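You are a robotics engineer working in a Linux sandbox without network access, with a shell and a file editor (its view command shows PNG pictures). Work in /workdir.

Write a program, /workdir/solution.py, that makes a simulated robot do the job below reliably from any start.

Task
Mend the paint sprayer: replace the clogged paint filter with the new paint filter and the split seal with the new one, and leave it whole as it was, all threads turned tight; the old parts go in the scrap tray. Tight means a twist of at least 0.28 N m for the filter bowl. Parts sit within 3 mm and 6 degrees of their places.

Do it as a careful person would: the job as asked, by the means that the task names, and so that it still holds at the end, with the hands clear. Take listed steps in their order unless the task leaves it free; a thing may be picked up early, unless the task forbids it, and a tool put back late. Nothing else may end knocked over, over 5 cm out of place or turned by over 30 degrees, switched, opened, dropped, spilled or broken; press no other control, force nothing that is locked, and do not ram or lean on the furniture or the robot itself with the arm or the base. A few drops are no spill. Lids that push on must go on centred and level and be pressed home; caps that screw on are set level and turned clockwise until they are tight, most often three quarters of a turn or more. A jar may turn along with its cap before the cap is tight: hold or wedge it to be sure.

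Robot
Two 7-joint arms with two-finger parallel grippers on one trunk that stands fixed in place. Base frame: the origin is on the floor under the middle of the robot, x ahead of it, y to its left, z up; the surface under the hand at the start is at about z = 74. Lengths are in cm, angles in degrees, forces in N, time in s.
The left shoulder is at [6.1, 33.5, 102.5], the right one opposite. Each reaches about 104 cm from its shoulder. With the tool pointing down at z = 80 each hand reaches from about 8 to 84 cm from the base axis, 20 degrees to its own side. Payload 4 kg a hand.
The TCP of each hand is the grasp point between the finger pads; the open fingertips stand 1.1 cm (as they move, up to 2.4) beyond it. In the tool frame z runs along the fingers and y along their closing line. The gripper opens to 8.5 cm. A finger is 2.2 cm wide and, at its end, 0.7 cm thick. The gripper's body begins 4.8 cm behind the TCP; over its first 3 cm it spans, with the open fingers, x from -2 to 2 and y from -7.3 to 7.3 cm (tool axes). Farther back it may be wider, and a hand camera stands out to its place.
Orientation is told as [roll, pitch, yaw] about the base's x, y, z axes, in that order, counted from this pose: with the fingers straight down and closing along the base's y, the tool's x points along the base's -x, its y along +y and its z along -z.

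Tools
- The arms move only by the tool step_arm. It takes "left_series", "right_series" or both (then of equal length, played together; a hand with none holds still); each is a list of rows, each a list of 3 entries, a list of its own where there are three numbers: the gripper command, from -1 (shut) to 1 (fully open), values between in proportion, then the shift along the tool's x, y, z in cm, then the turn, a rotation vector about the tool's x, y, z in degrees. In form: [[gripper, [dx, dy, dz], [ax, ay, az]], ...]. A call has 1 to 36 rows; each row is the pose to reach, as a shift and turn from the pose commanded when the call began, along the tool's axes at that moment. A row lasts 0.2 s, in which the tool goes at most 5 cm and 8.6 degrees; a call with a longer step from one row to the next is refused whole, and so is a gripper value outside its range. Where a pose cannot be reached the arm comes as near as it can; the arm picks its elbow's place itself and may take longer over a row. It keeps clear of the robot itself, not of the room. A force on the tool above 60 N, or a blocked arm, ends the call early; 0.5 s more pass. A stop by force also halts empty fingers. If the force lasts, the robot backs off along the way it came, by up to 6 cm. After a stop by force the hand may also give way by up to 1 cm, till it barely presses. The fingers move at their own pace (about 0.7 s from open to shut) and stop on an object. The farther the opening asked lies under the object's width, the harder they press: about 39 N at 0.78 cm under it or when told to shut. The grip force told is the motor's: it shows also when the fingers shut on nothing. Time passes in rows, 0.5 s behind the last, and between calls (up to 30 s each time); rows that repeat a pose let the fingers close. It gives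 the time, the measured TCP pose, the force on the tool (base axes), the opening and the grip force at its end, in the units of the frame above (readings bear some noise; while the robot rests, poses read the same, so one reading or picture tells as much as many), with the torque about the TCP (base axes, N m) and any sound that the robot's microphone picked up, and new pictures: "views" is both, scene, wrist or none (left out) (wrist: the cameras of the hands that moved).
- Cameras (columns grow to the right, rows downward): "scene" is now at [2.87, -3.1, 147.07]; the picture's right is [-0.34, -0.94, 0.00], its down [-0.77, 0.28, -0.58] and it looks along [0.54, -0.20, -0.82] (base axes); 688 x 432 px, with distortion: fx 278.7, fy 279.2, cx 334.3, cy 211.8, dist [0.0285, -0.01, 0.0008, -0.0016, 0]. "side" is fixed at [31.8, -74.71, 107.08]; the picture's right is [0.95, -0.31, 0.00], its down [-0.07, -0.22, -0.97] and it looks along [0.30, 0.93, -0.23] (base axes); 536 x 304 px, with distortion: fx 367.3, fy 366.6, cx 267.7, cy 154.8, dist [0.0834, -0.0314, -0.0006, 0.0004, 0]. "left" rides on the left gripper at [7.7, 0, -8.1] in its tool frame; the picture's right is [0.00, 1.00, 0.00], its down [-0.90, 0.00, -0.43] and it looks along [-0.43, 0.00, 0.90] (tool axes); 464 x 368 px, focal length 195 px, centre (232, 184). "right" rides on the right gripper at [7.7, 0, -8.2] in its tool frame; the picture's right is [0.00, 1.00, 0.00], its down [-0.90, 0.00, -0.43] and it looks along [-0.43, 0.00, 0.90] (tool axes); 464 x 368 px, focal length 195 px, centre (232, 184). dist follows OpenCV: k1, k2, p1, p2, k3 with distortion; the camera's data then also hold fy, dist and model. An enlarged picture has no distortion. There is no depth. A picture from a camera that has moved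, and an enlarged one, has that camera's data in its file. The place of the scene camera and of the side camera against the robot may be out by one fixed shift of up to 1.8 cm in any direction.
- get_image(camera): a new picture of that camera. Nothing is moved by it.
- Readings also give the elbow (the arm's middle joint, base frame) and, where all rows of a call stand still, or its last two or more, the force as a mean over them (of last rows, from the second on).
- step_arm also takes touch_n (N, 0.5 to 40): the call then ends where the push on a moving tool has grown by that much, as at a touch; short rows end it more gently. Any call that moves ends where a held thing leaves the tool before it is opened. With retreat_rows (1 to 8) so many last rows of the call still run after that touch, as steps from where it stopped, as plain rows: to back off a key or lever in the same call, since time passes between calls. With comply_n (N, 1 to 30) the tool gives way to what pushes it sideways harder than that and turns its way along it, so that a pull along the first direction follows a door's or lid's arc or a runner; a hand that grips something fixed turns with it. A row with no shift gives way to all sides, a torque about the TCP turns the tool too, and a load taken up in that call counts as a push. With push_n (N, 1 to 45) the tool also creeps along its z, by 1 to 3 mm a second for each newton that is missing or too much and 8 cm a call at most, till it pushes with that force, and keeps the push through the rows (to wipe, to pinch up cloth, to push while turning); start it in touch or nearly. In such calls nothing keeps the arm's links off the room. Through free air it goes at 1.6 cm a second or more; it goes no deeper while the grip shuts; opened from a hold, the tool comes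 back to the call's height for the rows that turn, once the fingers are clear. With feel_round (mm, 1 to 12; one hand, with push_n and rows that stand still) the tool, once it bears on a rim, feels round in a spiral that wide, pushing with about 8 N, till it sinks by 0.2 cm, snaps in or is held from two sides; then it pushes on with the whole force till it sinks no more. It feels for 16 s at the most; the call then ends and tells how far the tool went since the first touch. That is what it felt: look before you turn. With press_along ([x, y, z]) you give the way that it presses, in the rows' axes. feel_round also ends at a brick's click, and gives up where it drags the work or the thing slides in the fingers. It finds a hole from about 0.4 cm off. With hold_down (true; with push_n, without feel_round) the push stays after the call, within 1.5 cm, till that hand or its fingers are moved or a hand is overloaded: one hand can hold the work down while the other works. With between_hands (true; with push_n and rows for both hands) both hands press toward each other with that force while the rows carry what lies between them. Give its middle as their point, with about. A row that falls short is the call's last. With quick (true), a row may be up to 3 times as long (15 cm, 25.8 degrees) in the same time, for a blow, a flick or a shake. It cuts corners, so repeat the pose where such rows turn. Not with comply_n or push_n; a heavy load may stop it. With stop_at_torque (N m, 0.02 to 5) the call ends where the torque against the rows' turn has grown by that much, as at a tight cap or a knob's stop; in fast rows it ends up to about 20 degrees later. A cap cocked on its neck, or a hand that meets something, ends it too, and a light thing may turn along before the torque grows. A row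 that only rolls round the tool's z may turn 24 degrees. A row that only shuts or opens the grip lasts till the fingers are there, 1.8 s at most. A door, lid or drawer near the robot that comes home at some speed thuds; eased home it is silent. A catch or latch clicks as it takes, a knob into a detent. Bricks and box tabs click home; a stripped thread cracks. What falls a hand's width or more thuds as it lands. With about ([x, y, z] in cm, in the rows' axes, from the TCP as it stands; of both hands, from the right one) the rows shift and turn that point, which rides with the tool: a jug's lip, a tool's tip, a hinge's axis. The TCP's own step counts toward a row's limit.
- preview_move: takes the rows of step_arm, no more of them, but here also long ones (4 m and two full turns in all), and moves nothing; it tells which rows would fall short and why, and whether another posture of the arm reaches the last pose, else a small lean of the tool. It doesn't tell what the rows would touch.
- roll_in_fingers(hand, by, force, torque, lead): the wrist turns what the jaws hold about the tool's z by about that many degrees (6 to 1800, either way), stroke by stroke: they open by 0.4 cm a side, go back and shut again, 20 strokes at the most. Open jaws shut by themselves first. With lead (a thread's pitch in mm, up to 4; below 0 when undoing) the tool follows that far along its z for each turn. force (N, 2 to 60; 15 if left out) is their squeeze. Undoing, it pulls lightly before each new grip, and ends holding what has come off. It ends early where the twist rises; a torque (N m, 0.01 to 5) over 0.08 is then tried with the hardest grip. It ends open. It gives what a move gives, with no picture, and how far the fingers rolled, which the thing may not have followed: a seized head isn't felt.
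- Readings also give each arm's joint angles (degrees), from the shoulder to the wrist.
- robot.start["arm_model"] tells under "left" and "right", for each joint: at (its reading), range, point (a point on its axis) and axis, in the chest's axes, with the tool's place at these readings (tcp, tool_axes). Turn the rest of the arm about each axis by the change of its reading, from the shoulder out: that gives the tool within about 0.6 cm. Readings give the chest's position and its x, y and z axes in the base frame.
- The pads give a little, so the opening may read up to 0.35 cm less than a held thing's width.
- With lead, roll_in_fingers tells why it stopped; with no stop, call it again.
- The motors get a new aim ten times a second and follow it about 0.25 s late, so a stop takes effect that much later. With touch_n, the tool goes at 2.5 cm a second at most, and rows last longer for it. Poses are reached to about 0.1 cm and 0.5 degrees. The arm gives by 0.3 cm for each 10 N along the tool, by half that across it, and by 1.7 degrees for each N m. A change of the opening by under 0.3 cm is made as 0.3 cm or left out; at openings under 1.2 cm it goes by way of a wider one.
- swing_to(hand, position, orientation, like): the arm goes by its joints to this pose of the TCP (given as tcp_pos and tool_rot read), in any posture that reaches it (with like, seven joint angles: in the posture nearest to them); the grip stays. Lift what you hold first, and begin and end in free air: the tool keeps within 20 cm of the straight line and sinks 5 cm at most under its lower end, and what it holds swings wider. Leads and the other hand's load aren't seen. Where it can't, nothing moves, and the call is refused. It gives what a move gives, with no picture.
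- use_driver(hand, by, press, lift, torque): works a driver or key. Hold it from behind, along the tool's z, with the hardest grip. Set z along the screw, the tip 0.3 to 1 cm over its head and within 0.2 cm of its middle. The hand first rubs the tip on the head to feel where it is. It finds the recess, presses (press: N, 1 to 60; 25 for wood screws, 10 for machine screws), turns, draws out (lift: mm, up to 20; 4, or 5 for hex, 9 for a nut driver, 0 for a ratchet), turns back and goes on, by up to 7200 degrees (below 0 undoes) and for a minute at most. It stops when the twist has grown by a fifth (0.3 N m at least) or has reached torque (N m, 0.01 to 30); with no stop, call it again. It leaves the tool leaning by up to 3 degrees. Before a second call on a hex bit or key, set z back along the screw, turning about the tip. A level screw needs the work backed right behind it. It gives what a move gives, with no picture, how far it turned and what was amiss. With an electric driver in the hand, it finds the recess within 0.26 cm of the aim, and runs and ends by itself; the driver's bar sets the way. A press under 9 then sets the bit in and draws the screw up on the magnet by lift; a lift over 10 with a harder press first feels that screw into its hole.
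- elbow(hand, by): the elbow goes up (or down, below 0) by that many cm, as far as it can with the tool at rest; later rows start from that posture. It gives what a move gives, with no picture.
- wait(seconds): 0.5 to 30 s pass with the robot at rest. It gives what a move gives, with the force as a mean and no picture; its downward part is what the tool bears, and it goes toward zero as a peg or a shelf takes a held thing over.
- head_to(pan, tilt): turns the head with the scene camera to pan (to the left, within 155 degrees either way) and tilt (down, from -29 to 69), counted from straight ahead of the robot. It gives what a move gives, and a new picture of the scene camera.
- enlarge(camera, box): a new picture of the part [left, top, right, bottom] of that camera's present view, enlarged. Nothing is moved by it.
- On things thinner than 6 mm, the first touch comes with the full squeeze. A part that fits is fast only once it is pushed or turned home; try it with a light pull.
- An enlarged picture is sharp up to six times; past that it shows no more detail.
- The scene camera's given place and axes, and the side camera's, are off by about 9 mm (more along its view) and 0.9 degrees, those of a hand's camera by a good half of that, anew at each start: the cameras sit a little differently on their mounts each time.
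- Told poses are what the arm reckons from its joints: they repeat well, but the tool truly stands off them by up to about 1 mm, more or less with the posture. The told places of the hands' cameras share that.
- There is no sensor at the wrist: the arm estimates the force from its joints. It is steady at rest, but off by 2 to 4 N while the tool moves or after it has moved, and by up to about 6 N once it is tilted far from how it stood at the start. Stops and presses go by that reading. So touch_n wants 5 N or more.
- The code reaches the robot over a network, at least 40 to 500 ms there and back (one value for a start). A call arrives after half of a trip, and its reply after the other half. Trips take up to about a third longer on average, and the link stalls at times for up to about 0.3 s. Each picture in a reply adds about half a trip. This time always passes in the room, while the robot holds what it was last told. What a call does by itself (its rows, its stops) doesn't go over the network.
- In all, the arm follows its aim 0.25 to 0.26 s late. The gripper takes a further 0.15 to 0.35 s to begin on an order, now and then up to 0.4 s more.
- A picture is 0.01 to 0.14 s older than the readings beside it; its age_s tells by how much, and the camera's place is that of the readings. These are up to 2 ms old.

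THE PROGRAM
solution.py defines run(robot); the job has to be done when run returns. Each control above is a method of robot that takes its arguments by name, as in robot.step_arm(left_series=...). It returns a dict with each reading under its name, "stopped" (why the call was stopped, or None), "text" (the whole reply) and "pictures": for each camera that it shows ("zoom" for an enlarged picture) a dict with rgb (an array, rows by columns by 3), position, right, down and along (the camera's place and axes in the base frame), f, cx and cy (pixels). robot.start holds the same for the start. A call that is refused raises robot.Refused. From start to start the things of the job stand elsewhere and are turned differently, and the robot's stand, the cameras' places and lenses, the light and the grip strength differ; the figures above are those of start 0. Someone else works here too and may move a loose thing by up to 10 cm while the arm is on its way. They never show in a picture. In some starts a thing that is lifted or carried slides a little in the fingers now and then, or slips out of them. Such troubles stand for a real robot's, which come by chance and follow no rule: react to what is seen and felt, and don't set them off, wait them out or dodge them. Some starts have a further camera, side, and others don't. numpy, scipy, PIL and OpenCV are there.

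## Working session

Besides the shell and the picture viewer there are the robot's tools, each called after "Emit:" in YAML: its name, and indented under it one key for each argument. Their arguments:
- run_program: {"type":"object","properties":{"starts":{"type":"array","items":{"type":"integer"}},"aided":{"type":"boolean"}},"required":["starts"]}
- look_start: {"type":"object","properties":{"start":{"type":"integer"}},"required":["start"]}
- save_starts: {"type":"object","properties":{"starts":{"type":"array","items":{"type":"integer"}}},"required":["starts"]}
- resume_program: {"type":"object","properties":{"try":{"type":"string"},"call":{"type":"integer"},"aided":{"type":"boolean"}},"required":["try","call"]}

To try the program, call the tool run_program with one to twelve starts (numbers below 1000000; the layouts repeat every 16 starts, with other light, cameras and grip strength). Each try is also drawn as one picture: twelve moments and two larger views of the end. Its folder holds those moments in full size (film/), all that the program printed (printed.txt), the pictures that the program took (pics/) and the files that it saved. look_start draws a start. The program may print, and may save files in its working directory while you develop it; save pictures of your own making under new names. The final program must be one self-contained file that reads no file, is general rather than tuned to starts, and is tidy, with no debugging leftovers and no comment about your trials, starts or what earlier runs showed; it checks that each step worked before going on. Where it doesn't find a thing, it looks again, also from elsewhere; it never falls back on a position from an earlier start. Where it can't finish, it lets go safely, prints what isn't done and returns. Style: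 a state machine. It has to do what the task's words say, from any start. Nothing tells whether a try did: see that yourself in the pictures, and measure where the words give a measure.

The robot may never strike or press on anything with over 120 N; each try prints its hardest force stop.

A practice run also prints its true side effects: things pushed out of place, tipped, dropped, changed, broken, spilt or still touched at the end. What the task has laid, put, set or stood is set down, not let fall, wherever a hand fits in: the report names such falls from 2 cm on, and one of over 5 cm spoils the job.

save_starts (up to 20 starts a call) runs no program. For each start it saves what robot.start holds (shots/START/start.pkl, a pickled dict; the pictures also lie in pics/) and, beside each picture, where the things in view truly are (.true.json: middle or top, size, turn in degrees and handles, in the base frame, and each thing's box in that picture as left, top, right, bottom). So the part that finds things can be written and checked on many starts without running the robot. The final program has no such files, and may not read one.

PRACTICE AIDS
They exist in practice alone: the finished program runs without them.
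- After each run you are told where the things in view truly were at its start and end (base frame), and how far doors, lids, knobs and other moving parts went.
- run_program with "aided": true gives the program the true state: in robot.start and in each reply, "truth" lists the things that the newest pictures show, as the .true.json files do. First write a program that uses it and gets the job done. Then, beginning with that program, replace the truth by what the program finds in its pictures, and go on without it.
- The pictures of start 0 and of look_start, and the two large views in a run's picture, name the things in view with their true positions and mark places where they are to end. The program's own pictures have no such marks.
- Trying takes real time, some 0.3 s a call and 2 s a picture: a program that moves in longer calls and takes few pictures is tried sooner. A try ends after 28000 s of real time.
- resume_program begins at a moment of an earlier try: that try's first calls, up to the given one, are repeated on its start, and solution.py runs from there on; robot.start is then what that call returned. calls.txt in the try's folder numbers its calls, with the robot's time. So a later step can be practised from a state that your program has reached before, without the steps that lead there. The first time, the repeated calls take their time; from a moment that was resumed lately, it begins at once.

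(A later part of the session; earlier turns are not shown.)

```bash
cd /workdir && cat src/00_header.py src/30_arm.py
```

```text
"""Mends the paint sprayer: a new filter and a new seal go under the filter bowl.

The job is a state machine (class Job). Things are found by their colour and measured by
fitting their outlines to the pictures of the hand cameras, whose mounts are calibrated first.
Grips and routes are chosen against a model of the bench. Lengths are in cm, angles in degrees.
"""
import collections
import copy
import functools
import itertools

import cv2
import numpy as np
from scipy.optimize import least_squares
from scipy.spatial.transform import Rotation

UP = np.array([0.0, 0.0, 1.0])
FINGERS_DOWN = np.diag([-1.0, 1.0, -1.0])
BENCH_Z = 74.0
TALLEST = 17.5                  # over the bench, nothing of the job stands higher
UNKNOWN_HEIGHT = 28.0           # beside the job's things, others may stand this high
FARTHEST = 100.0                # from the robot's axis, nothing of the job stands farther
REST_PLACE, REST_HEADING = np.array([43.0, 46.0, 111.0]), 85.0       # of the left hand; the right one mirrors it
REST_JOINTS = [-19.0, 10.0, 0.0, 83.0, 0.0, 87.0, 114.0]
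MOUNT_SPREAD = np.array([0.5, 0.5, 0.8, 0.6, 0.6, 0.6])

# The sprayer, from the foot of its neck: x toward the motor's end, y toward the gearbox.
SPRAYER_BOXES = {
    "plate": ((-4.0, -3.7, 0.0), (4.0, 18.7, 0.8)),
    "motor plate": ((4.0, 7.4, 0.0), (19.2, 18.7, 0.8)),
    "manifold": ((-2.6, -2.6, 0.8), (2.6, 2.6, 4.6)),
    "outlet": ((-6.0, -0.9, 1.7), (-2.6, 0.9, 3.5)),
    "pipe": ((-1.3, 2.6, 0.8), (1.3, 10.5, 4.0)),
    "pump": ((-2.4, 10.5, 0.8), (2.4, 15.5, 7.0)),
    "gearbox": ((-3.0, 8.5, 6.7), (6.2, 18.0, 12.3)),
    "pedestal": ((3.0, 8.6, 0.8), (6.3, 17.5, 7.0)),
    "motor": ((6.2, 8.4, 0.8), (17.9, 17.7, 12.4)),
}
GEARBOX_ROUNDING = 1.3
NECK_STEPS = ((2.1, 4.6, 6.2), (1.8, 6.2, 6.8), (1.45, 6.8, 7.7))     # radius, foot, top
NECK_TOP_RIMS = ((1.44, 7.66), (1.31, 7.68), (1.23, 7.54))            # radius, height
NECK_SIDE_RIMS = ((2.03, 6.17), (1.79, 6.76), (1.45, 6.8))
NECK_SEAT = 6.8                 # the seal and the filter stand at this height
NECK_TOP = 7.7
BOWL_HOME = 5.2                 # the height of the tight bowl's lower edge
THREAD_LENGTH = 0.8
THREAD_PITCH_MM = 2
THREAD_DEGREES = 1440
TIGHT_TORQUE, LEAST_TORQUE = 0.5, 0.38          # N m; the second is for a weak grip

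# The block on whose peg the new seal waits, from the peg's foot: x toward its empty socket.
BLOCK_BOX = ((-3.0, -3.0, 0.0), (10.0, 3.0, 1.2))
PEG_RADIUS, PEG_SHOULDER = 1.75, 2.4
SOCKET_AT, SOCKET_RADIUS, SOCKET_TOP = 6.75, 1.7, 2.5

TRAY_HALF, TRAY_WALL, TRAY_HEIGHT, TRAY_FLOOR = 6.5, 0.5, 3.0, 0.4
TRAY_BOX = ((-TRAY_HALF, -TRAY_HALF, 0.0), (TRAY_HALF, TRAY_HALF, TRAY_HEIGHT))

FILTER_RADIUS, FILTER_LENGTH, FILTER_CAP, FILTER_BEVEL = 1.18, 7.2, 1.1, 0.1
MESH_RADIUS, FILTER_BORE = 1.1, 0.67
SEAL_RADIUS, SEAL_THICKNESS, SEAL_OUTLINE = 2.06, 0.48, 0.4
BOWL_LENGTH, CAP_RADIUS, CAP_LENGTH, TUBE_RADIUS = 10.8, 2.49, 1.8, 2.25
BOWL_LYING = 2.6                # the height of its middle when it lies
BOWL_STEPS = ((2.5, 0.15, 1.8), (2.25, 1.8, 8.7), (2.7, 8.7, 10.8))   # radius, from and to depth under the top
CAP_RIMS = ((2.2, 0.0), (2.5, 0.3), (2.5, 1.8))                       # radius, depth under the top
COLLAR_RIMS = ((2.25, 8.6), (2.7, 8.77), (2.7, 10.8))

FULL_OPENING = 8.5
PAD_HALF_WIDTH = 1.1
FINGER_ROOM = 1.6               # the fingers open this much wider than a part
SQUEEZE = 0.9                   # and are told to shut this much narrower
HOVER = 4.5                     # from this far above its place a part is looked at
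BOWL_RISE = 9.5                 # lifted by this much, the bowl is clear of the filter
SEAL_RELEASE = 1.05             # over the bench, a seal's middle is brought this low before the fingers feel on
FIT_NUDGES = ((0, 0), (0, 0), (1, 0), (-1, 0), (0, 1), (0, -1))

# The ways to grip each part: (cost, slant, distance from the fingertips, and perhaps depth under its top).
SEAL_GRIPS = [(0, 0, 0.6), (0.6, 12, 0.55), (1, -12, 0.55), (2, 22, 0.5), (2.5, -22, 0.5), (30, 0, 0.1)]
GRIPS = {
    "bowl": [(0, 0, 1.4)],
    "old seal": SEAL_GRIPS,
    "new seal": SEAL_GRIPS,
    "new filter": [(0, 0, 1.2), (0.3, 12, 1.2), (0.8, -15, 1.2), (2, -30, 1.2), (4, -45, 1.0), (5, -45, 0.35),
                   (8, 45, 0.35)],
    "old filter": [(0, 45, 0.35), (0.5, -45, 0.35), (0, 0, 1.2), (0.5, 20, 1.2), (0.5, -20, 1.2), (1, 0, 0.9),
                   (0, 90, 0.8), (0, -90, 0.8), (1, 70, 0.5), (1, -70, 0.5), (3, 90, 0.25), (3, -90, 0.25)],
}
TIPPING_GRIPS = [(0, 45, 1.2), (0.5, -45, 1.2)]     # for standing up a bowl that lies
SPARE_GRIPS = {                                     # for bringing a part out of an awkward place
    "bowl": [(extra + (slant < 0) / 2, slant, bite) for extra, bite in ((0, 1.2), (3, 0.5))
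             for slant in range(-120, 121, 15)],
    "filter": [(extra, slant, bite, depth) for extra, bite in ((0, 0.8), (3, 0.25))
               for slant in range(-90, 91, 15) for depth in (1.3, FILTER_LENGTH / 2)],
    "seal": [(abs(slant) / 10, slant, 0.1) for slant in (0, 12, -12)] + SEAL_GRIPS,
}
OLD_PARTS = ("old filter", "old seal")
STEP_TRIES = 5                  # a state is entered this often at most, but for these:
MORE_TRIES = {"decide": 150, "recover": 20, "look_over": 20, "find_part": 70, "bring_out": 12}

HUES = {                        # from, to (degrees), least saturation, least brightness
    "red": (335, 370, 0.33, 35),
    "green": (105, 180, 0.13, 25),
    "blue": (203, 245, 0.40, 30),
}
LEAST_STEP = {"orange": 0.015, "red": 0.015, "green": 0.008, "blue": 0.015, "pale": 0.05, "dark": 0.05, "colour": 0.04}
LEAST_CONTRAST = {"orange": 0.035, "pale": 0.15, "dark": 0.15}
PART_LAYERS = {"new seal": "orange", "old seal": "dark", "new filter": "blue", "old filter": "pale", "bowl": "colour"}


class Setback(Exception):
    """A step did not work out; it may be tried again."""


class Awkward(Setback):
    """No hand can take a part to its goal from where it is."""


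# ---------------------------------------------------------------- the arms

def fingertip(opening):
    """How far the fingertips stand beyond the TCP."""
    swing = -0.094 + opening / 11.43
    return 5.715 * np.sqrt(1 - swing ** 2) - 3.24


def hand_boxes(pose, opening):
    """The hand and the wrist as boxes."""
    half, tip = opening / 2, fingertip(opening)
    spans = [((-2.0, -4.0, -8.0), (2.0, 4.0, -4.8)),
             ((-3.7, -3.7, -16.0), (3.7, 3.7, -7.8)),
             ((-4.4, -4.4, -35.0), (4.4, 4.4, -16.0)),
             ((-5.5, -2.0, -11.8), (-3.0, 2.0, -7.4)),
             ((3.5, -4.7, -16.5), (8.2, 4.7, -13.2)),
             ((3.5, -1.0, -12.5), (7.0, 1.0, -9.0)),
             ((6.2, -2.2, -10.8), (9.8, 2.2, -7.4))]
    fingers = [(PAD_HALF_WIDTH, half, half + 0.7, tip - 3.75, tip),
               (0.8, half + 0.7, half + 1.3, tip - 3.75, tip - 1.0),
               (1.6, half + 0.3, half + 2.3, tip - 5.0, tip - 3.4),
               (2.0, half * 0.5, half + 3.1, -4.8, tip - 4.6),
               (1.6, 3.0, 6.0 + 0.15 * opening, -9.5 + 0.3 * (FULL_OPENING - opening), -4.2)]
    for x, inner, outer, back, front in fingers:
        spans += [((-x, inner, back), (x, outer, front)), ((-x, -outer, back), (x, -inner, front))]
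    return [Box("hand", pose, low, high) for low, high in spans]


@functools.lru_cache(maxsize=None)
def hand_points(tenths):
    """Points over the hand in its own frame, at an opening given in mm."""
    boxes = hand_boxes(Pose(np.zeros(3), np.eye(3)), tenths / 10)
    return np.concatenate([box.surface(1.1 if box.half.max() < 2.1 else 2.2 if box.half.max() < 5 else 4.4)
                           for box in boxes])


def split_attitude(R):
    """A tool orientation as its lean from straight down (a level rotation vector) and its heading."""
    lean = least_turn(-UP, R[:, 2])
    return turn_of(lean), heading_of(-(lean.T @ R)[:, 0])


def attitude(lean, heading):
    return turn(lean) @ turn(UP * heading) @ FINGERS_DOWN


def straight(start, goal, step=3.5, degrees=7.5):
    """The poses of a straight move."""
    count = max(np.linalg.norm(goal.p - start.p) / step, np.linalg.norm(turn_of(start.R.T @ goal.R)) / degrees)
    count = max(int(np.ceil(count)), 1)
    return [start.toward(goal, i / count) for i in range(1, count + 1)]


class Arm:
    """One arm with its hand and camera."""

    def __init__(self, robot, side):
        self.robot, self.side = robot, side
        self.outward = 1.0 if side == "left" else -1.0
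        start = robot.start
        model = start["arm_model"][side]
        chest = Pose(start["chest position"], np.array(start["chest axes"]).T)
        joints = chest.to_world(model["point"])
        self.shoulder = joints[1]
        self.upper, self.fore = np.linalg.norm(joints[3] - joints[1]), np.linalg.norm(joints[5] - joints[3])
        self.wrist_length = np.linalg.norm(chest.to_world(model["tcp"]) - joints[5])
        self.grip = 1.0
        still = {side + "_series": [[self.grip, [0, 0, 0], [0, 0, 0]]]}
        self.lens = dict(self.read(robot.step_arm(**still, views="wrist"))["pictures"][side])
        self.camera = self.pose.inverse().carrying(View(self.lens).told)
        self.mount = np.zeros(6)
        self.load = None
        self.rest = Pose(REST_PLACE * [1, self.outward, 1], attitude(np.zeros(3), REST_HEADING * self.outward))

    def read(self, reply):
        self.pose = Pose(reply[self.side + "_tcp_pos"],
                         Rotation.from_euler("xyz", reply[self.side + "_tool_rot"], degrees=True).as_matrix()
                         @ FINGERS_DOWN)
        self.opening = reply[self.side + "_opening"]
        self.force = np.array(reply[self.side + "_contact_force"])
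        self.torque = np.array(reply[self.side + "_wrist_torque"])
        self.joints = reply[self.side + "_joint angles"]
        self.roll = self.outward * self.joints[6]
        return reply

    # -- what the arm can reach

    def posture(self, pose):
        """Spare length of the arm, bend of the wrist, roll of the hand and twist of the forearm at a pose."""
        tool_z = pose.R[:, 2]
        span = pose.p - self.wrist_length * tool_z - self.shoulder
        length, longest = np.linalg.norm(span), self.upper + self.fore
        along = span / length
        usable = min(length, longest - 0.01)
        foot = (self.upper ** 2 - self.fore ** 2 + usable ** 2) / (2 * usable)
        side = unit(np.cross(UP, along))
        bulge = unit(np.cross(along, side) + 0.18 * self.outward * side)
        forearm = unit(usable * along - foot * along - np.sqrt(max(self.upper ** 2 - foot ** 2, 0)) * bulge)
        hinge = np.cross(forearm, tool_z)
        return (longest - length, angle_between(forearm, tool_z), wrapped(270 - heading_of(hinge @ pose.R)),
                angle_between(hinge, np.cross(bulge, along)))

    def strain(self, pose):
        """Nought for an easy pose, infinite for one that is out of reach."""
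        spare, bend, roll, twist = self.posture(pose)
        if spare < 1.2 or not 22 < bend < 111 or abs(roll) > 156 or twist > 115:
            return np.inf
        return (0.2 * max(4.0 - spare, 0) ** 2 + 0.015 * max(9.0 - spare, 0) ** 2
                + 0.005 * max(bend - 98, 38 - bend, 0) ** 2 + 0.001 * max(abs(roll) - 120, 0) ** 2
                + 0.003 * max(twist - 80, 0) ** 2)

    def drawn_in(self, pose, spare=2.0):
        """The pose, moved level toward the shoulder as far as its reach needs."""
        span = pose.p - self.wrist_length * pose.R[:, 2] - self.shoulder
        widest = np.sqrt(max((self.upper + self.fore - spare) ** 2 - span[2] ** 2, 1.0))
        level = at_height(span, 0)
        return pose.shifted(-unit(level) * max(np.linalg.norm(level) - widest, 0))

    def eye(self, pose):
        return pose.carrying(self.camera).to_world(self.mount[:3])

    # -- moving

    def follow(self, poses, hold=1, **options):
        """Plays the poses; gives the reason for an early stop, or None."""
        poses = list(poses)
        while poses:
            start, rows = self.pose, []
            for pose in poses[:36 - hold]:
                turned = turn_of(start.R.T @ pose.R)
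                if rows and np.linalg.norm(turned) > 160:
                    break
                rows.append([self.grip, start.to_local(pose.p).tolist(), turned.tolist()])
            poses = poses[len(rows):]
            reply = self.read(self.robot.step_arm(**{self.side + "_series": rows + rows[-1:] * hold},
                                                  views="none", **options))
            if reply["stopped"]:
                return reply["stopped"]
            if "out of reach" in reply["text"] and np.linalg.norm(start.to_world(rows[-1][1]) - self.pose.p) > 0.6:
                return "the way is out of reach"
        return None

    def go(self, poses, **options):
        stop = self.follow(poses, **options)
        if stop:
            raise Setback(f"the {self.side} hand was stopped: {stop}")

    def shift(self, by, step=2.5, **options):
        self.go(straight(self.pose, self.pose.shifted(by), step), **options)

    def settle(self, goal, within=0.02):
        """Trims the pose in free air till it reads as the goal."""
        for _ in range(4):
            if (np.linalg.norm(goal.p - self.pose.p) < within
                    and np.linalg.norm(turn_of(self.pose.R.T @ goal.R)) < 10 * within):
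                return
            self.go(straight(self.pose, goal, 1.5))

    def feel(self, by, newtons=6.0, step=0.15):
        """Moves gently till a touch; tells whether there was one."""
        return self.follow(straight(self.pose, self.pose.shifted(by), step), touch_n=newtons) is not None

    def feel_round(self, millimetres):
        """Presses lightly down and feels in a spiral for the way in."""
        self.follow([self.pose], hold=2, push_n=8, feel_round=millimetres, press_along=(-UP @ self.pose.R).tolist())

    def roll_part(self, degrees, **options):
        """Turns the threaded part between the fingers; gives how far they rolled, and why they stopped."""
        reply = self.read(self.robot.roll_in_fingers(hand=self.side, by=degrees, force=30,
                                                     lead=THREAD_PITCH_MM * int(np.sign(degrees)), **options))
        self.grip = min(self.opening / FULL_OPENING * 2 - 1, 1.0)
        return abs(reply["fingers rolled"]), reply["stopped"] or ""

    def set_opening(self, width):
        self.grip = float(np.clip(width / FULL_OPENING * 2 - 1, -1, 1))
        self.follow([self.pose], hold=2)

    def holding(self):
        """Whether there is a load between the fingers."""
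        return self.load is not None and -0.6 < self.opening - 2 * self.load.radius < 0.4

    def check_hold(self):
        if self.load is not None and not self.holding():
            raise Setback(f"the {self.load.name} is not in the fingers")

    def unwind(self):
        """At rest, takes up the usual posture if the joints stand far from it."""
        if np.abs(np.subtract(self.joints, REST_JOINTS)).max() > 70:
            log('UNWIND',self.side,self.joints)
            self.swing_to_rest()

    def swing_to_rest(self):
        angles = Rotation.from_matrix(self.rest.R @ FINGERS_DOWN).as_euler("xyz", degrees=True)
        self.read(self.robot.swing_to(hand=self.side, position=self.rest.p.tolist(), orientation=angles.tolist(),
                                      like=REST_JOINTS))

    # -- looking

    def look(self, points=None, past_load=True):
        """A picture from the hand's camera, enlarged on the points if there are any."""
        if points is None:
            picture = self.robot.get_image(camera=self.side)["pictures"][self.side]
        else:
            whole = View(self.lens)
            whole.told = self.pose.carrying(self.camera)
            whole.remount(self.mount)
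            picture = enlarged(self.robot, self.side, whole, points)
        view = View(picture, self.mount)
        view.tool = view.told.carrying(self.camera.inverse())
        view.blockers = hand_boxes(view.tool, self.opening)
        if past_load and self.load is not None:
            view.blockers.append(self.load.carried(view.tool))
        return view


def enlarged(robot, camera, whole, points):
    height, width = whole.rgb.shape[:2]
    pixels, size = whole.project(points), np.array([width, height])
    half = np.clip((pixels.max(0) - pixels.min(0)) / 2, size / 12, size / 2)
    middle = np.clip((pixels.max(0) + pixels.min(0)) / 2, half, size - half)
    box = [int(v) for v in np.concatenate([middle - half, middle + half])]
    return robot.enlarge(camera=camera, box=box)["pictures"]["zoom"]


def ball(centre, radius):
    return centre + radius * np.vstack([np.eye(3), -np.eye(3)])
```

```bash
cd /workdir && cat src/40_bench.py
```

```text
# ---------------------------------------------------------------- the bench

def filter_at(name, centre, axis=UP):
    return Cylinder(name, centre, axis, FILTER_RADIUS, FILTER_LENGTH)


def seal_at(name, centre, axis=UP):
    return Cylinder(name, centre, axis, SEAL_RADIUS, SEAL_THICKNESS)


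def bowl_at(centre, axis=UP):
    return Cylinder("bowl", centre, axis, CAP_RADIUS, BOWL_LENGTH)


def post(name, foot, radius, low, high):
    return Cylinder(name, foot + UP * (low + high) / 2, UP, radius, high - low)


class Bench:
    """What is known of the things on the bench."""

    def __init__(self):
        self.sprayer = self.block = self.tray = self.front = None
        self.parts = {}
        self.missing = {}           # for each part whose place is in doubt, where to look first
        self.clear_ground()

    def neck(self, height):
        return self.sprayer.p + UP * height

    def home(self, name, foot=None):
        """A part as it sits in the whole sprayer, whose neck has its foot there."""
        foot = self.sprayer.p if foot is None else foot
        if name == "bowl":
            return bowl_at(foot + UP * (BOWL_HOME + BOWL_LENGTH / 2))
        if "filter" in name:
            return filter_at(name, foot + UP * (NECK_SEAT + FILTER_LENGTH / 2))
        return seal_at(name, foot + UP * (NECK_SEAT + SEAL_THICKNESS / 2))

    def on_neck(self, part):
        return flat_distance(part.centre, self.sprayer.p) < 1.5 and part.axis[2] > 0.8

    def at_home(self, part):
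        home = self.home(part.name).centre
        return (flat_distance(part.centre, home) < 0.5 and abs(part.centre[2] - home[2]) < 0.45
                and angle_between(part.axis, UP) < 7)

    def in_tray(self, point):
        return self.tray is not None and np.abs(self.tray.to_local(point)[:2]).max() < TRAY_HALF - TRAY_WALL

    def loose_parts(self):
        """The names of the tall parts that are off the neck."""
        return [name for name, part in self.parts.items() if "seal" not in name and not self.on_neck(part)]

    def without(self, name):
        """The bench as it would be with a part taken away."""
        bench = copy.copy(self)
        bench.parts = {other: part for other, part in self.parts.items() if other != name}
        return bench

    def level_under(self, point):
        """The height of the level that lies under a point."""
        tops = [box.top() for box in self.solids() if isinstance(box, Box) and box.top() < point[2] + 0.3
                and box.distance(at_height(point, box.top() - 0.05)) < 0]
        return max(tops + [BENCH_Z + TRAY_FLOOR * self.in_tray(point)])

    def record(self, part, eye=None):
        """Notes a part's place, set square on what bears it if it stands or lies very nearly so.

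        A part that was seen from an eye is kept on its line of sight."""
        upright = part.axis[2] > 0.5
        axis = UP if upright else unit(at_height(part.axis, 0))
        over = part.centre[2] - self.level_under(part.centre) - (part.length / 2 if upright else part.radius)
        if angle_between(axis, part.axis) < 7 and -2.0 < over < 0.7 and not self.on_neck(part):
            sight = UP if eye is None else eye - part.centre
            part = part.placed(part.centre - over * sight / sight[2], axis)
        self.parts[part.name] = part
        self.missing.pop(part.name, None)
        self.claim(ball(part.centre, 2.0))

    def doubt(self, name, *places):
        """Has a part looked for again, first where it was last known and at these places."""
        last = [self.parts.pop(name).centre] if name in self.parts else []
        self.missing[name] = last + list(places) + self.missing.get(name, [])

    def solids(self, without=()):
        solids = [Box("bench", level_pose(UP * BENCH_Z, 0), (-200, -200, -20), (200, 200, 0))]
        if self.sprayer is not None:
            solids += [Box(name, self.sprayer, low, high) for name, (low, high) in SPRAYER_BOXES.items()]
            solids += [post("neck", self.sprayer.p, *step) for step in NECK_STEPS]
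        if self.block is not None:
            solids += [Box("block", self.block, *BLOCK_BOX),
                       post("peg", self.block.p, PEG_RADIUS, 0, PEG_SHOULDER + SEAL_THICKNESS),
                       post("socket", self.block.to_world([SOCKET_AT, 0, 0]), SOCKET_RADIUS, 0, SOCKET_TOP)]
        if self.tray is not None:
            solids += [Box("tray", Pose(self.tray.p, self.tray.R @ turn(UP * side)),
                           (TRAY_HALF - TRAY_WALL, -TRAY_HALF, 0), (TRAY_HALF, TRAY_HALF, TRAY_HEIGHT))
                       for side in (0, 90, 180, 270)]
        return [solid for solid in solids + list(self.parts.values()) if solid.name not in without]

    def cruising_height(self):
        """A height that clears everything on the bench."""
        if self.sprayer is None or self.missing:
            return BENCH_Z + TALLEST + 1.5
        return max(solid.top() for solid in self.solids()) + 2.5

    def claim(self, points):
        """Widens the ground that the job's things are known to cover."""
        self.ground = np.concatenate([self.ground, np.atleast_2d(points)[:, :2]])

    def outside(self, points, before=0.0):
        """How far points lie beyond that ground, with a strip before it added."""
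        corners = np.concatenate([self.ground, self.ground - [before, 0.0]]).astype(np.float32)
        corners = cv2.convexHull(corners, clockwise=False)[:, 0].astype(float)
        sides = unit(np.roll(corners, -1, 0) - corners)
        normals = np.column_stack([sides[:, 1], -sides[:, 0]])
        return (points[..., :2] @ normals.T - np.sum(corners * normals, 1)).max(-1)

    def clear_ground(self):
        self.ground = np.zeros((0, 2))


# ---------------------------------------------------------------- planning

def body_of(opening, load=None):
    """Points over the hand and what it holds, in the tool's frame."""
    points = hand_points(int(round(opening * 10)))
    return points if load is None else np.concatenate([points, load.surface(1.0)])


def raised(pose, body, height):
    return pose.shifted(UP * max(height - pose.to_world(body)[:, 2].min(), 0))


def subdivided(corners):
    return [pose for start, goal in zip(corners, corners[1:]) for pose in straight(start, goal)]


def load_for(part, slant, bite, depth=1.3):
    """The part in the tool's frame when it is gripped at a depth under its top, bite from the fingertips.

    With a slant above nought the hand leans so that its camera is on the upper side."""
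    axis = np.array([np.sin(np.radians(slant)), 0, -np.cos(np.radians(slant))])
    centre = UP * (fingertip(2 * part.radius) - bite) - axis * max(part.length / 2 - depth, 0)
    return Cylinder(part.name, centre, axis, part.radius, part.length)


def aligned(pose, load, target):
    """The nearest pose that has the load where the target is."""
    R = least_turn(pose.R @ load.axis, target.axis) @ pose.R
    return Pose(target.centre - R @ load.centre, R)


def holding_poses(load, target):
    """Each (cost, pose) round the target's axis that has the load there, with the fingers pointing downward.

    Round a part that lies, the fingers had best be level with each other."""
    closing = unit([0, 1, 0] - load.axis * load.axis[1])
    in_tool = np.column_stack([np.cross(closing, load.axis), closing, load.axis])
    frame = turn(UP * heading_of(target.axis)) @ turn([0, angle_between(UP, target.axis), 0])
    turns = [frame @ turn(UP * spin) @ in_tool.T for spin in range(0, 360, 15)]
    return [(12 * abs(R[2, 1]), Pose(target.centre - R @ load.centre, R)) for R in turns if R[2, 2] < -0.5]


class Planner:
    """Weighs poses and routes against the bench."""

    def __init__(self, bench):
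        self.bench = bench

    def risk(self, poses, body, without=()):
        """Nought where the body stays well clear at all the poses, infinite where it touches."""
        points = np.concatenate([pose.to_world(body) for pose in poses])
        unknown = np.minimum(self.bench.outside(points, 14.0), BENCH_Z + UNKNOWN_HEIGHT - points[:, 2]).max()
        risk = 0.1 * max(unknown - 3.0, 0) ** 2
        points = points[points[:, 2] < BENCH_Z + TALLEST + 2]
        for solid in self.bench.solids(without) if len(points) else ():
            room = solid.distance(points).min()
            if room < 0.05:
                return np.inf
            risk += max(2.0 - room, 0) ** 2 / (room + 0.1)
        return risk

    def climb(self, arm, pose, body, height=None):
        """The poses from this one up till the body is above a height, or else the cruising height."""
        rise = raised(pose, body, height or self.bench.cruising_height()).p[2] - pose.p[2]
        return [pose] + [arm.drawn_in(pose.shifted(UP * h), min(2.0, arm.posture(pose)[0]))
                         for h in np.linspace(0, rise, int(np.ceil(rise / 2.8)) + 1)[1:]]

    def sweep(self, arm, start, goal, body, height):
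        """Poses from start to goal that keep the body above a height; the hand rolls the way that its wrist allows."""
        (lean0, heading0), (lean1, heading1) = split_attitude(start.R), split_attitude(goal.R)
        spare = min(2.0, arm.posture(start)[0], arm.posture(goal)[0])
        short, best = wrapped(heading1 - heading0), None
        for swing in (short, short - 360 * np.sign(short)):
            count = np.ceil(max(np.linalg.norm(goal.p - start.p) / 3.2,
                                np.hypot(swing, np.linalg.norm(lean1 - lean0)) / 6.5, 1))
            poses = [Pose(start.p + s * (goal.p - start.p), attitude(lean0 + s * (lean1 - lean0), heading0 + s * swing))
                     for s in np.linspace(0, 1, int(count) + 1)]
            poses[1:-1] = [arm.drawn_in(raised(pose, body, height), spare) for pose in poses[1:-1]]
            rolls = np.unwrap([arm.roll] + [arm.posture(pose)[2] for pose in poses], period=360)
            if best is None or abs(rolls[-1]) < best[0] - 20:
                best = abs(rolls[-1]), poses
        return best[1]

    def route(self, arm, goal):
        """Up, across and down; but straight to a near goal, and low with a load, if the way is free."""
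        body, cruising = body_of(arm.opening, arm.load), self.bench.cruising_height()
        heights = [BENCH_Z] if np.linalg.norm(goal.p - arm.pose.p) < 8 else []
        if arm.load is not None:
            heights += list(np.arange(BENCH_Z + HOVER - 0.5, cruising - 1.0, 2.0))
        for height in heights + [cruising]:
            up, down = self.climb(arm, arm.pose, body, height), self.climb(arm, goal, body, height)[::-1]
            across = self.sweep(arm, up[-1], down[0], body, height)
            checked = across + [pose.toward(then, 0.5) for pose, then in zip(across, across[1:])]
            if height == cruising or self.risk(checked, body) < self.risk([up[-1], down[0]], body) + 0.2 < np.inf:
                return subdivided(up[:-1] + across + down[1:])

    def effort(self, arm, pose):
        """A small cost for the way to a pose."""
        return 0.01 * np.linalg.norm(pose.p - arm.pose.p) + 0.002 * abs(arm.posture(pose)[2] - arm.roll)

    def best_pose(self, arm, load, targets, rise, limit=np.inf):
        """The (cost, pose, target) that is best for taking or leaving the load at one of the (cost, target)s.

        The hand comes and goes straight down and up by rise."""
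        width, best = 2 * load.radius, (limit, None, None)
        hand = np.concatenate([body_of(width)[::2], body_of(width + FINGER_ROOM)])
        laden = body_of(width, load)
        options = [(cost + roll + arm.strain(pose) + arm.strain(pose.shifted(UP * rise)) + self.effort(arm, pose),
                    pose, target) for cost, target in targets for roll, pose in holding_poses(load, target)]
        for cost, pose, target in sorted(options, key=lambda option: option[0]):
            if cost >= best[0]:
                break
            cost += self.risk([pose, pose.shifted(UP * 2.0)], hand, [load.name])
            if cost < best[0]:
                climb = self.climb(arm, pose.shifted(UP * rise), laden)
                cost += 0.5 * self.risk(climb, hand[::2], [load.name])
                best = min(best, (cost, pose, target), key=lambda option: option[0])
        return best

    def best_grip(self, arms, part, grips, targets, rises):
        """The (arm, load, pose, part) that is best for taking the part to one of the targets, or None.

        rises are for the taking and the leaving. A filter that lies may be taken by either end."""
        ends = [part] + ([part.placed(part.centre, -part.axis)] if "filter" in part.name and part.axis[2] < 0.5 else [])
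        least, best = np.inf, None
        for (cost, *grip), arm in itertools.product(sorted(grips), arms):
            load = load_for(part, *grip)
            taking, pose, end = self.best_pose(arm, load, [(cost, end) for end in ends], rises[0], least)
            if pose is not None:
                leaving, there, _ = self.best_pose(arm, load, targets, rises[1], least - taking)
                if there is not None:
                    least, best = taking + leaving, (arm, load, pose, end)
        return best

    def handy(self, arms, targets, grips):
        """The targets from which a hand can take the part up again in one of the grips, with that cost added."""
        rated = []
        for cost, target in targets:
            least = np.inf
            for (extra, *grip), arm in itertools.product(sorted(grips), arms):
                least = self.best_pose(arm, load_for(target, *grip), [(cost + extra, target)], HOVER, least)[0]
            rated += [(least, target)] if least < np.inf else []
        return rated

    def viewpoints(self, arm, point, radius, eyes):
        """Each (cost, pose, eye's number) that puts the camera at one of the eyes with a free view round the point."""
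        body, found = body_of(arm.opening, arm.load), []
        lowest = self.bench.cruising_height()
        leans = [np.zeros(3)] + [size * turn(UP * way)[0] for size in (14, 28) for way in range(0, 360, 60)]
        for lean, heading in itertools.product(leans, range(0, 360, 30)):
            R = attitude(lean, heading)
            hang = (body @ R[2]).min()
            for k, eye in enumerate(eyes):
                pose = Pose(eye - R @ arm.camera.to_world(arm.mount[:3]), R)
                x, y, z = (point - eye) @ R
                wide = np.degrees(radius / np.linalg.norm(point - eye))
                if (pose.p[2] + hang > lowest and -15 + wide < np.degrees(np.arctan2(-x, z)) < 30 - wide
                        and abs(np.degrees(np.arctan2(y, z))) < 42 - wide):
                    cost = arm.strain(pose)
                    if cost < np.inf:
                        found.append((cost + self.risk([pose], body[::3]), pose, k))
        return found

    def eyes_over(self, point, radius, slopes):
        """Places for a camera, above a point and aside from it by these slopes."""
        height = max(self.bench.cruising_height() + 13.5 - point[2], 2.9 * radius)
        return [point + height * (UP + slope * turn(UP * way)[0])
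                for slope in slopes for way in (range(0, 360, 60) if slope else (0,))]

    def calibration_poses(self, arm, point, count=6):
        """Views of a point that tell the most about the camera's mount, in the order of the wrist's roll."""
        options = self.viewpoints(arm, point, 3.0, self.eyes_over(point, 3.0, (0, 0.3, 0.6)))
        options = [(cost, pose) for cost, pose, _ in options if cost < 2.0]
        if len(options) < count:
            return []

        def swayed(seen):
            return np.hstack([-np.eye(3), np.radians(np.cross(np.eye(3), seen))])

        lessons = []
        for _, pose in options:
            camera = pose.carrying(arm.camera)
            x, y, z = seen = camera.to_local(point)
            lens = np.array([[1, 0, -x / z], [0, 1, -y / z], [0, 0, 0.25]]) / 0.04
            slopes = lens @ np.hstack([swayed(seen), camera.R.T])
            lessons.append(slopes.T @ slopes)
        wanted = np.vstack([swayed(arm.camera.to_local([0, 0, depth])) for depth in (0, 8, 20)])
        known, chosen = np.diag(np.concatenate([MOUNT_SPREAD, [3.0, 3.0, 0.1]]) ** -2), []
        for _ in range(count):
            doubt = np.einsum("ij,njk,ik->n", wanted, np.linalg.inv(known + np.array(lessons))[:, :6, :6], wanted)
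            best = int(np.argmin(np.log(doubt) + 0.03 * np.array([cost for cost, _ in options])))
            known = known + lessons.pop(best)
            chosen.append(options.pop(best)[1])
        return sorted(chosen, key=lambda pose: abs(arm.posture(pose)[2] - 180 * np.sign(arm.roll)))
```

```bash
cd /workdir && cat src/60_work.py
```

```text
# ---------------------------------------------------------------- looking round

class Looker:
    """Brings the cameras to where they are needed, and finds things with them."""

    def __init__(self, robot):
        self.robot = robot
        self.bench = Bench()
        self.planner = Planner(self.bench)
        self.arms = [Arm(robot, "right"), Arm(robot, "left")]
        self.bench.claim([arm.pose.p for arm in self.arms])
        self.early_views = []

    def park(self, arm):
        if np.linalg.norm(arm.pose.p - arm.rest.p) > 1.5:
            arm.go(self.planner.route(arm, arm.rest))
        arm.unwind()

    def travel(self, arm, goal):
        for other in self.arms:
            if other is not arm:
                self.park(other)
        arm.go(self.planner.route(arm, goal))
        arm.check_hold()

    def views(self, point, radius, count=3, whole=False, slope=0.0):
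        """Pictures of the space round a point, each from another side."""
        arms = [arm for arm in self.arms if arm.load is not None] or self.arms
        eyes = self.planner.eyes_over(point, radius, (0, 0.3, 0.55))
        marks = rim(point, UP, 0.4 * radius, 6)[0]
        solids = [solid for solid in self.bench.solids() if solid.top() > point[2] + 1 and solid.distance(point) > 0]
        costs = [4 * np.mean(~in_sight(eye, marks, solids, 1.5))
                 + 2 * abs(flat_distance(eye, point) / (eye - point)[2] - slope) for eye in eyes]
        options = [(cost, arm, pose, k) for arm in arms
                   for cost, pose, k in self.planner.viewpoints(arm, point, radius, eyes)]
        for _ in range(count if options else 0):
            _, arm, pose, k = min(options, key=lambda o: o[0] + costs[o[3]] + self.planner.effort(o[1], o[2]))
            costs = [cost + 0.15 * max(35 - angle_between(eye - point, eyes[k] - point), 0)
                     for cost, eye in zip(costs, eyes)]
            self.travel(arm, pose)
            view = arm.look(None if whole else ball(point, radius))
            view.aim, view.span = point, radius + (7.0 if whole else 0.0)
            yield view

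    def overviews(self):
        """Pictures that together cover the bench."""
        for x, y in ((6, -6), (-8, -4), (14, -14), (-4, 16), (14, 4), (-4, -22), (8, 28)):
            yield from self.views(self.bench.sprayer.to_world([x, y, 2.0]), 15.0, 1, whole=True)

    def see(self, view, guesses, loose=True):
        """The part at the guess that the picture bears out best, or None."""
        fits = []
        for guess in guesses:
            if guess.name == "old seal" and self.bench.at_home(guess):
                foot, share = measure_neck(view, self.bench.sprayer.p, True)
                seal = self.bench.home(guess.name, foot)
                fits.append((seal, min(share + 0.2, 2 * cracks_of(view, seal))))
            else:
                part, share = measure_part(view, guess, loose)
                if part.name == "old seal" and self.bench.on_neck(part):
                    share = min(share, 2 * cracks_of(view, part))
                fits.append((part, share))
        part, share = max(fits, key=lambda fit: fit[1], default=(None, 0))
        if part is not None: log('see',part.name,part.centre,part.axis,round(share,2),len(fits),'truth',_tr(part.name))
        return part if share > (0.55 if loose else 0.4) else None

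    def guesses(self, view, name):
        """Where in a picture a part may be: on the neck, on the peg, or where something like it has turned up."""
        bench = self.bench
        fixed = [bench.home(name)]
        if name == "bowl":
            fixed.append(fixed[0].placed(fixed[0].centre + UP * (THREAD_LENGTH + 0.4)))
        if name == "new seal":
            fixed.append(seal_at(name, bench.block.p + UP * (PEG_SHOULDER + SEAL_THICKNESS / 2)))
        fixed = [guess for guess in fixed if flat_distance(guess.centre, view.aim) < view.span]
        spotted = [guess for guess in spot_part(view, name, view.aim, view.span)
                   if min(solid.distance(guess.centre + UP * 0.9) for solid in bench.solids()) > 0]
        if name == "bowl":
            return [guess for guess in fixed + spotted if shading_of(view, guess) > 0.4]
        if name != "new filter":
            spotted = [guess for guess in spotted if bench.in_tray(guess.centre)
                       or all(measure_part(early, guess, True)[1] < 0.55 for early in self.early_views)]
        return fixed + spotted

    def locate(self, name):
        """Looks for a missing part, where it may be and then all over the bench; tells whether it was found."""
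        places = [at_height(place, BENCH_Z + 2) for place in self.bench.missing[name]]
        near = [self.views(place, 11.0, 2) for k, place in enumerate(places)
                if all(flat_distance(place, other) > 6 for other in places[:k])]
        for view in itertools.chain(*near, self.overviews()):
            guess = self.see(view, self.guesses(view, name))
            for close in () if guess is None else self.views(guess.centre, guess.length / 2 + 3.0, 2, slope=0.45):
                part = self.see(close, [guess] + self.guesses(close, name))
                if part is not None and (name != "bowl" or shading_of(close, part) > 0.5):
                    self.bench.record(part, close.pose.p)
                    return True
        return False

    def locate_tray(self, guess):
        """Measures the tray, near a guess or wherever it stands, and finds the old parts that should lie in it."""
        bench = self.bench
        scrap = [name for name in OLD_PARTS if name in bench.parts and bench.in_tray(bench.parts[name].centre)]
        for guess in itertools.chain([guess], map(spot_tray, self.overviews())):
            for view in () if guess is None else self.views(guess.p + UP * 2, 11.0, 2):
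                tray = find_tray(view)
                if tray is not None:
                    bench.tray = tray
                    bench.claim(Box("tray", tray, *TRAY_BOX).surface(20.0))
                    for name in scrap:
                        part = self.see(view, [spot for spot in spot_part(view, name, tray.p, TRAY_HALF)
                                               if bench.in_tray(spot.centre)])
                        if part is None:
                            bench.doubt(name, tray.p)
                        else:
                            bench.record(part, view.pose.p)
                    return
        raise Setback("the scrap tray does not show")

    def free_places(self):
        """(cost, place) for clear spots of the bench, away from its front edge and from where the work goes on."""
        bench, solids = self.bench, self.bench.solids(["bench"])
        shun = [bench.sprayer.p, bench.tray.p] + [part.centre for part in bench.parts.values()]
        found = []
        for x, y in ((-2, 14), (6, -14), (-4, 4), (8, 22)):
            centre = bench.sprayer.to_world([x, y, 0.0])
            for view in self.views(centre, 15.0, 1, whole=True):
                places, room = plain_room(view, centre, 26.0, solids)
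                places, room = places[::3, ::3].reshape(-1, 3), room[::3, ::3].ravel()
                for solid in solids:
                    room = np.minimum(room, np.min([solid.distance(places + UP * h) for h in (0.5, 5.0)], axis=0))
                near = np.min([np.linalg.norm((places - point)[:, :2], axis=1) for point in shun], axis=0)
                behind = places[:, 0] - bench.front
                cost = (np.maximum(6.0 - room, 0) + 0.3 * np.maximum(17.0 - near, 0)
                        + 0.05 * np.linalg.norm(places - bench.sprayer.p, axis=1)
                        + 0.15 * np.maximum(bench.outside(places), 0) + 0.2 * np.maximum(22.0 - behind, 0))
                usable = (room > 4.2) & (behind > 0) & (bench.outside(places) < 12.0)
                found += zip(cost[usable], places[usable])
            if sum(cost < 6.0 for cost, _ in found) > 3:
                break
        chosen = []
        for cost, place in sorted(found, key=lambda entry: entry[0]):
            if len(chosen) < 10 and all(flat_distance(place, other) > 3.0 for _, other in chosen):
                chosen.append((cost, place))
        if not chosen:
            raise Setback("no clear spot shows on the bench")
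        return chosen


def first_found(finder, views):
    """What the finder makes of the first view in which it finds anything, or None."""
    return next((found for found in map(finder, views) if found is not None), None)


# ---------------------------------------------------------------- handwork

class Worker(Looker):
    """Taking, fitting and setting down, with whichever arm suits."""

    def __init__(self, robot):
        super().__init__(robot)
        self.handled = None         # the part that a hand is on its way to, or busy with

    def reach_for(self, name, targets, rises=(HOVER, HOVER), grips=None):
        """Brings an open hand round a part, in a grip that suits one of the targets.

        Gives the arm, and the part in its frame."""
        self.handled, bench = name, self.bench
        task = self.arms, bench.parts[name], grips or GRIPS[name], targets, rises
        plan = self.planner.best_grip(*task)
        if plan is None:
            self.handled = next((other for other in bench.loose_parts() if other != name
                                 and Planner(bench.without(other)).best_grip(*task)), name)
            raise Awkward(f"no hand fits round the {name}")
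        arm, load, pose, part = plan
        arm.set_opening(2 * part.radius + (2.4 if name == "bowl" else FINGER_ROOM))
        self.travel(arm, pose.shifted(UP * HOVER))
        view = arm.look(np.concatenate([ball(part.end(end), part.radius + 1.2) for end in (1, -1)]))
        seen = self.see(view, [part], loose=False)
        if seen is None or flat_distance(seen.centre, part.centre) > 0.8:
            raise Setback(f"the {name} is not where it was")
        seen = seen.placed(at_height(seen.centre, part.centre[2]), part.axis if part.axis[2] > 0.5 else seen.axis)
        bench.parts[name] = seen
        pose = aligned(pose, load, seen)
        arm.settle(pose.shifted(UP * HOVER), 0.05)
        if arm.feel(-UP * HOVER, 9.0, 0.5):
            raise Setback(f"the fingers met something on their way to the {name}")
        arm.settle(pose, 0.05)
        return arm, load

    def take(self, name, targets, rise=HOVER, grips=None):
        """Picks a part up; gives the arm. rise is how high it will have to hover at the target."""
        arm, load = self.reach_for(name, targets, (HOVER, rise), grips)
        if fingertip(2 * load.radius) - load.centre[2] < SEAL_THICKNESS / 2 and "seal" in name:
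            arm.set_opening(2 * load.radius + 0.7)
            arm.feel(-UP * 0.8, 5.0, 0.1)
            load = load_for(load, 0, SEAL_THICKNESS / 2)
        arm.set_opening(2 * load.radius - SQUEEZE)
        arm.load = load
        arm.check_hold()
        self.lift(arm, HOVER)
        return arm

    def lift(self, arm, rise):
        if arm.feel(UP * 1.5, 15.0, 0.3):
            arm.check_hold()
            raise Setback(f"the {arm.load.name} does not come free")
        self.bench.parts.pop(arm.load.name, None)
        arm.shift(UP * (rise - 1.5), 1.5)
        arm.check_hold()

    def hover_over(self, arm, targets, rise=HOVER):
        """Carries the load to above the best of the targets; gives the pose that has it there."""
        _, pose, _ = self.planner.best_pose(arm, arm.load, targets, rise)
        if pose is None:
            raise Setback(f"the hand cannot bring the {arm.load.name} to its place")
        self.travel(arm, pose.shifted(UP * rise))
        return pose

    def lower(self, arm, pose, beyond):
        """Goes straight down to the pose, gently, till a touch; gives how far above the pose that was."""
        gap = arm.pose.p[2] - pose.p[2]
        if gap < 1.6 or not arm.feel(-UP * (gap - 1.3), 7.0, 0.45):
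            arm.settle(pose.shifted(UP * 1.3))
            if not arm.feel(-UP * (1.3 + beyond), 6.0, 0.12):
                raise Setback(f"nothing bears the {arm.load.name}")
        arm.check_hold()
        return arm.pose.p[2] - pose.p[2]

    def release(self, arm):
        part, arm.load = arm.load.carried(arm.pose), None
        self.bench.record(part)
        arm.set_opening(2 * part.radius + FINGER_ROOM)
        arm.shift(UP * HOVER, 1.0)

    def confirm(self, arm, name):
        """Looks at a part that the hand has just left."""
        part = self.bench.parts[name]
        view = arm.look(np.concatenate([ball(part.end(end), part.radius + 1.4) for end in (1, -1)]))
        seen = self.see(view, [part])
        if seen is None:
            self.bench.doubt(name)
        else:
            self.bench.record(seen, view.pose.p)
        self.handled = None

    def rest_places(self, part, or_lying=False):
        """(cost, target) for a part on clear spots of the bench, from where it can be taken up again."""
        places = self.free_places()
        height = SEAL_RELEASE if "seal" in part.name else part.length / 2
        standing = [(cost, part.placed(place + UP * height)) for cost, place in places]
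        targets = self.planner.handy(self.arms, standing, GRIPS[part.name])
        if or_lying and "seal" not in part.name:
            extra, height, grips = (25, BOWL_LYING, TIPPING_GRIPS) if part.name == "bowl" else (0, part.radius, GRIPS[part.name])
            lying = [(cost + extra, part.placed(place + UP * height, turn(UP * heading)[:, 0]))
                     for cost, place in places[:5] for heading in range(0, 360, 30)]
            targets += self.planner.handy(self.arms, lying, grips)
        return targets

    def put_aside(self, arm, targets):
        """Sets the load down at one of the targets on the bench."""
        name = arm.load.name
        for _ in range(3):
            pose = self.hover_over(arm, targets)
            taken = arm.load.carried(pose)
            if self.measure_load(arm) is not None:
                pose = aligned(pose, arm.load, taken)
                arm.settle(pose.shifted(UP * HOVER), 0.1)
            if self.lower(arm, pose, 2.5) < 1.0 or name != "bowl":
                self.release(arm)
                self.confirm(arm, name)
                return
            targets = [(cost, target) for cost, target in targets if flat_distance(target.centre, taken.centre) > 2.0]
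            arm.shift(UP * HOVER, 1.0)
        raise Setback(f"the {name} met something before it was down")

    def fit(self, arm, rise, tolerance):
        """Lowers the load on to the neck till it is at its depth."""
        name = arm.load.name
        short = UP * (THREAD_LENGTH if name == "bowl" else 0.0)

        def target_at(foot):
            return self.bench.home(name, foot + short)

        pose = self.hover_over(arm, [(0, target_at(self.bench.sprayer.p))], rise)
        for along, across in FIT_NUDGES:
            self.stand_aside(arm, pose.shifted(UP * rise))
            foot = self.sight(arm)
            way = unit(at_height(arm.pose.R[:, 0], 0))
            pose = aligned(pose, arm.load, target_at(foot + tolerance * (along * way + across * np.cross(UP, way))))
            arm.settle(pose.shifted(UP * rise), 0.05)
            gap = self.lower(arm, pose, 0.9)
            log('fit gap',name,round(gap,2),'foot',foot,'nudge',along,across)
            if 0.3 < gap < 1.6:
                arm.feel_round(4)
                arm.check_hold()
                gap = arm.pose.p[2] - pose.p[2]
                log('after feel_round',round(gap,2),arm.pose.p-pose.p,arm.force)
            if gap < 0.35:
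                return
            self.lift(arm, max(rise - gap, 1.6))
        raise Setback(f"the {name} does not go home")

    def stand_aside(self, arm, hover):
        """Steps back from above the neck till the load no longer hides it from the camera."""
        away = unit(at_height(self.bench.sprayer.p - arm.eye(hover), 0))
        marks = rim(self.bench.neck(NECK_TOP), UP, 1.5, 12)[0]
        body = body_of(arm.opening, arm.load)

        def cost(pose):
            hidden = ~in_sight(arm.eye(pose), marks, hand_boxes(pose, arm.opening) + [arm.load.carried(pose)])
            return (10 * hidden.mean() + arm.strain(pose) + 0.3 * self.planner.risk([pose], body)
                    + 0.1 * np.linalg.norm(pose.p - hover.p))

        pose = min((hover.shifted(away * back + UP * up) for back in range(5) for up in (0, 1.5)), key=cost)
        arm.go(straight(arm.pose, pose, 1.5))
        arm.check_hold()

    def measure_load(self, arm, *others):
        """Measures how the load sits in the fingers; gives the picture, which covers the other points too, or None."""
        load = arm.load.carried(arm.pose)
        view = arm.look(np.concatenate([*(ball(load.end(end), load.radius + 0.7) for end in (1, -1)), *others]),
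                        past_load=False)
        load = self.see(view, [arm.load.carried(view.tool)])
        if load is None:
            return None
        arm.load = load.carried(view.tool.inverse())
        view.blockers.append(load)
        return view

    def sight(self, arm):
        """Measures the load in the fingers and, in the same picture, the neck; gives the neck's foot."""
        bench, load = self.bench, arm.load
        view = self.measure_load(arm, ball(bench.neck(NECK_SEAT), 2.8))
        if view is None:
            raise Setback(f"the {load.name} does not show in the fingers")
        if load.name == "bowl":
            view.blockers.append(bench.home("new filter"))
            seal, share = measure_part(view, bench.home("new seal"), False)
            foot = at_height(seal.centre, BENCH_Z)
        else:
            foot, share = measure_neck(view, bench.sprayer.p, load.name == "new filter")
        log('sight',load.name,arm.load.centre,arm.load.axis,'neck',foot,round(share,2))
        return foot if share > 0.45 and flat_distance(foot, bench.sprayer.p) < 0.6 else bench.sprayer.p

    def free_hand(self, arm):
        """Gets a hand out of whatever it was doing: what it holds is set down, or let go where it is fast."""
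        arm.follow([arm.pose])
        if arm.holding() and not arm.feel(UP * 1.5, 15.0, 0.3):
            self.bench.parts.pop(arm.load.name, None)
            try:
                self.put_aside(arm, self.rest_places(arm.load, or_lying=True))
            except Setback:
                self.lower_till_borne(arm)
        self.let_go(arm)
        try:
            self.park(arm)
        except Setback:
            arm.follow(self.planner.climb(arm, arm.pose, body_of(arm.opening)))
            arm.shift(UP * max(arm.rest.p[2] - arm.pose.p[2], 0.5))
            arm.swing_to_rest()

    def lower_till_borne(self, arm):
        if arm.holding():
            arm.feel(UP * (BENCH_Z - arm.pose.p[2]), 7.0, 0.45)

    def let_go(self, arm):
        """Opens the fingers, and has what they were holding looked for again."""
        if arm.load is not None:
            self.bench.doubt(arm.load.name, arm.load.carried(arm.pose).centre)
            width, arm.load = 2 * arm.load.radius, None
            arm.set_opening(width + FINGER_ROOM)
```

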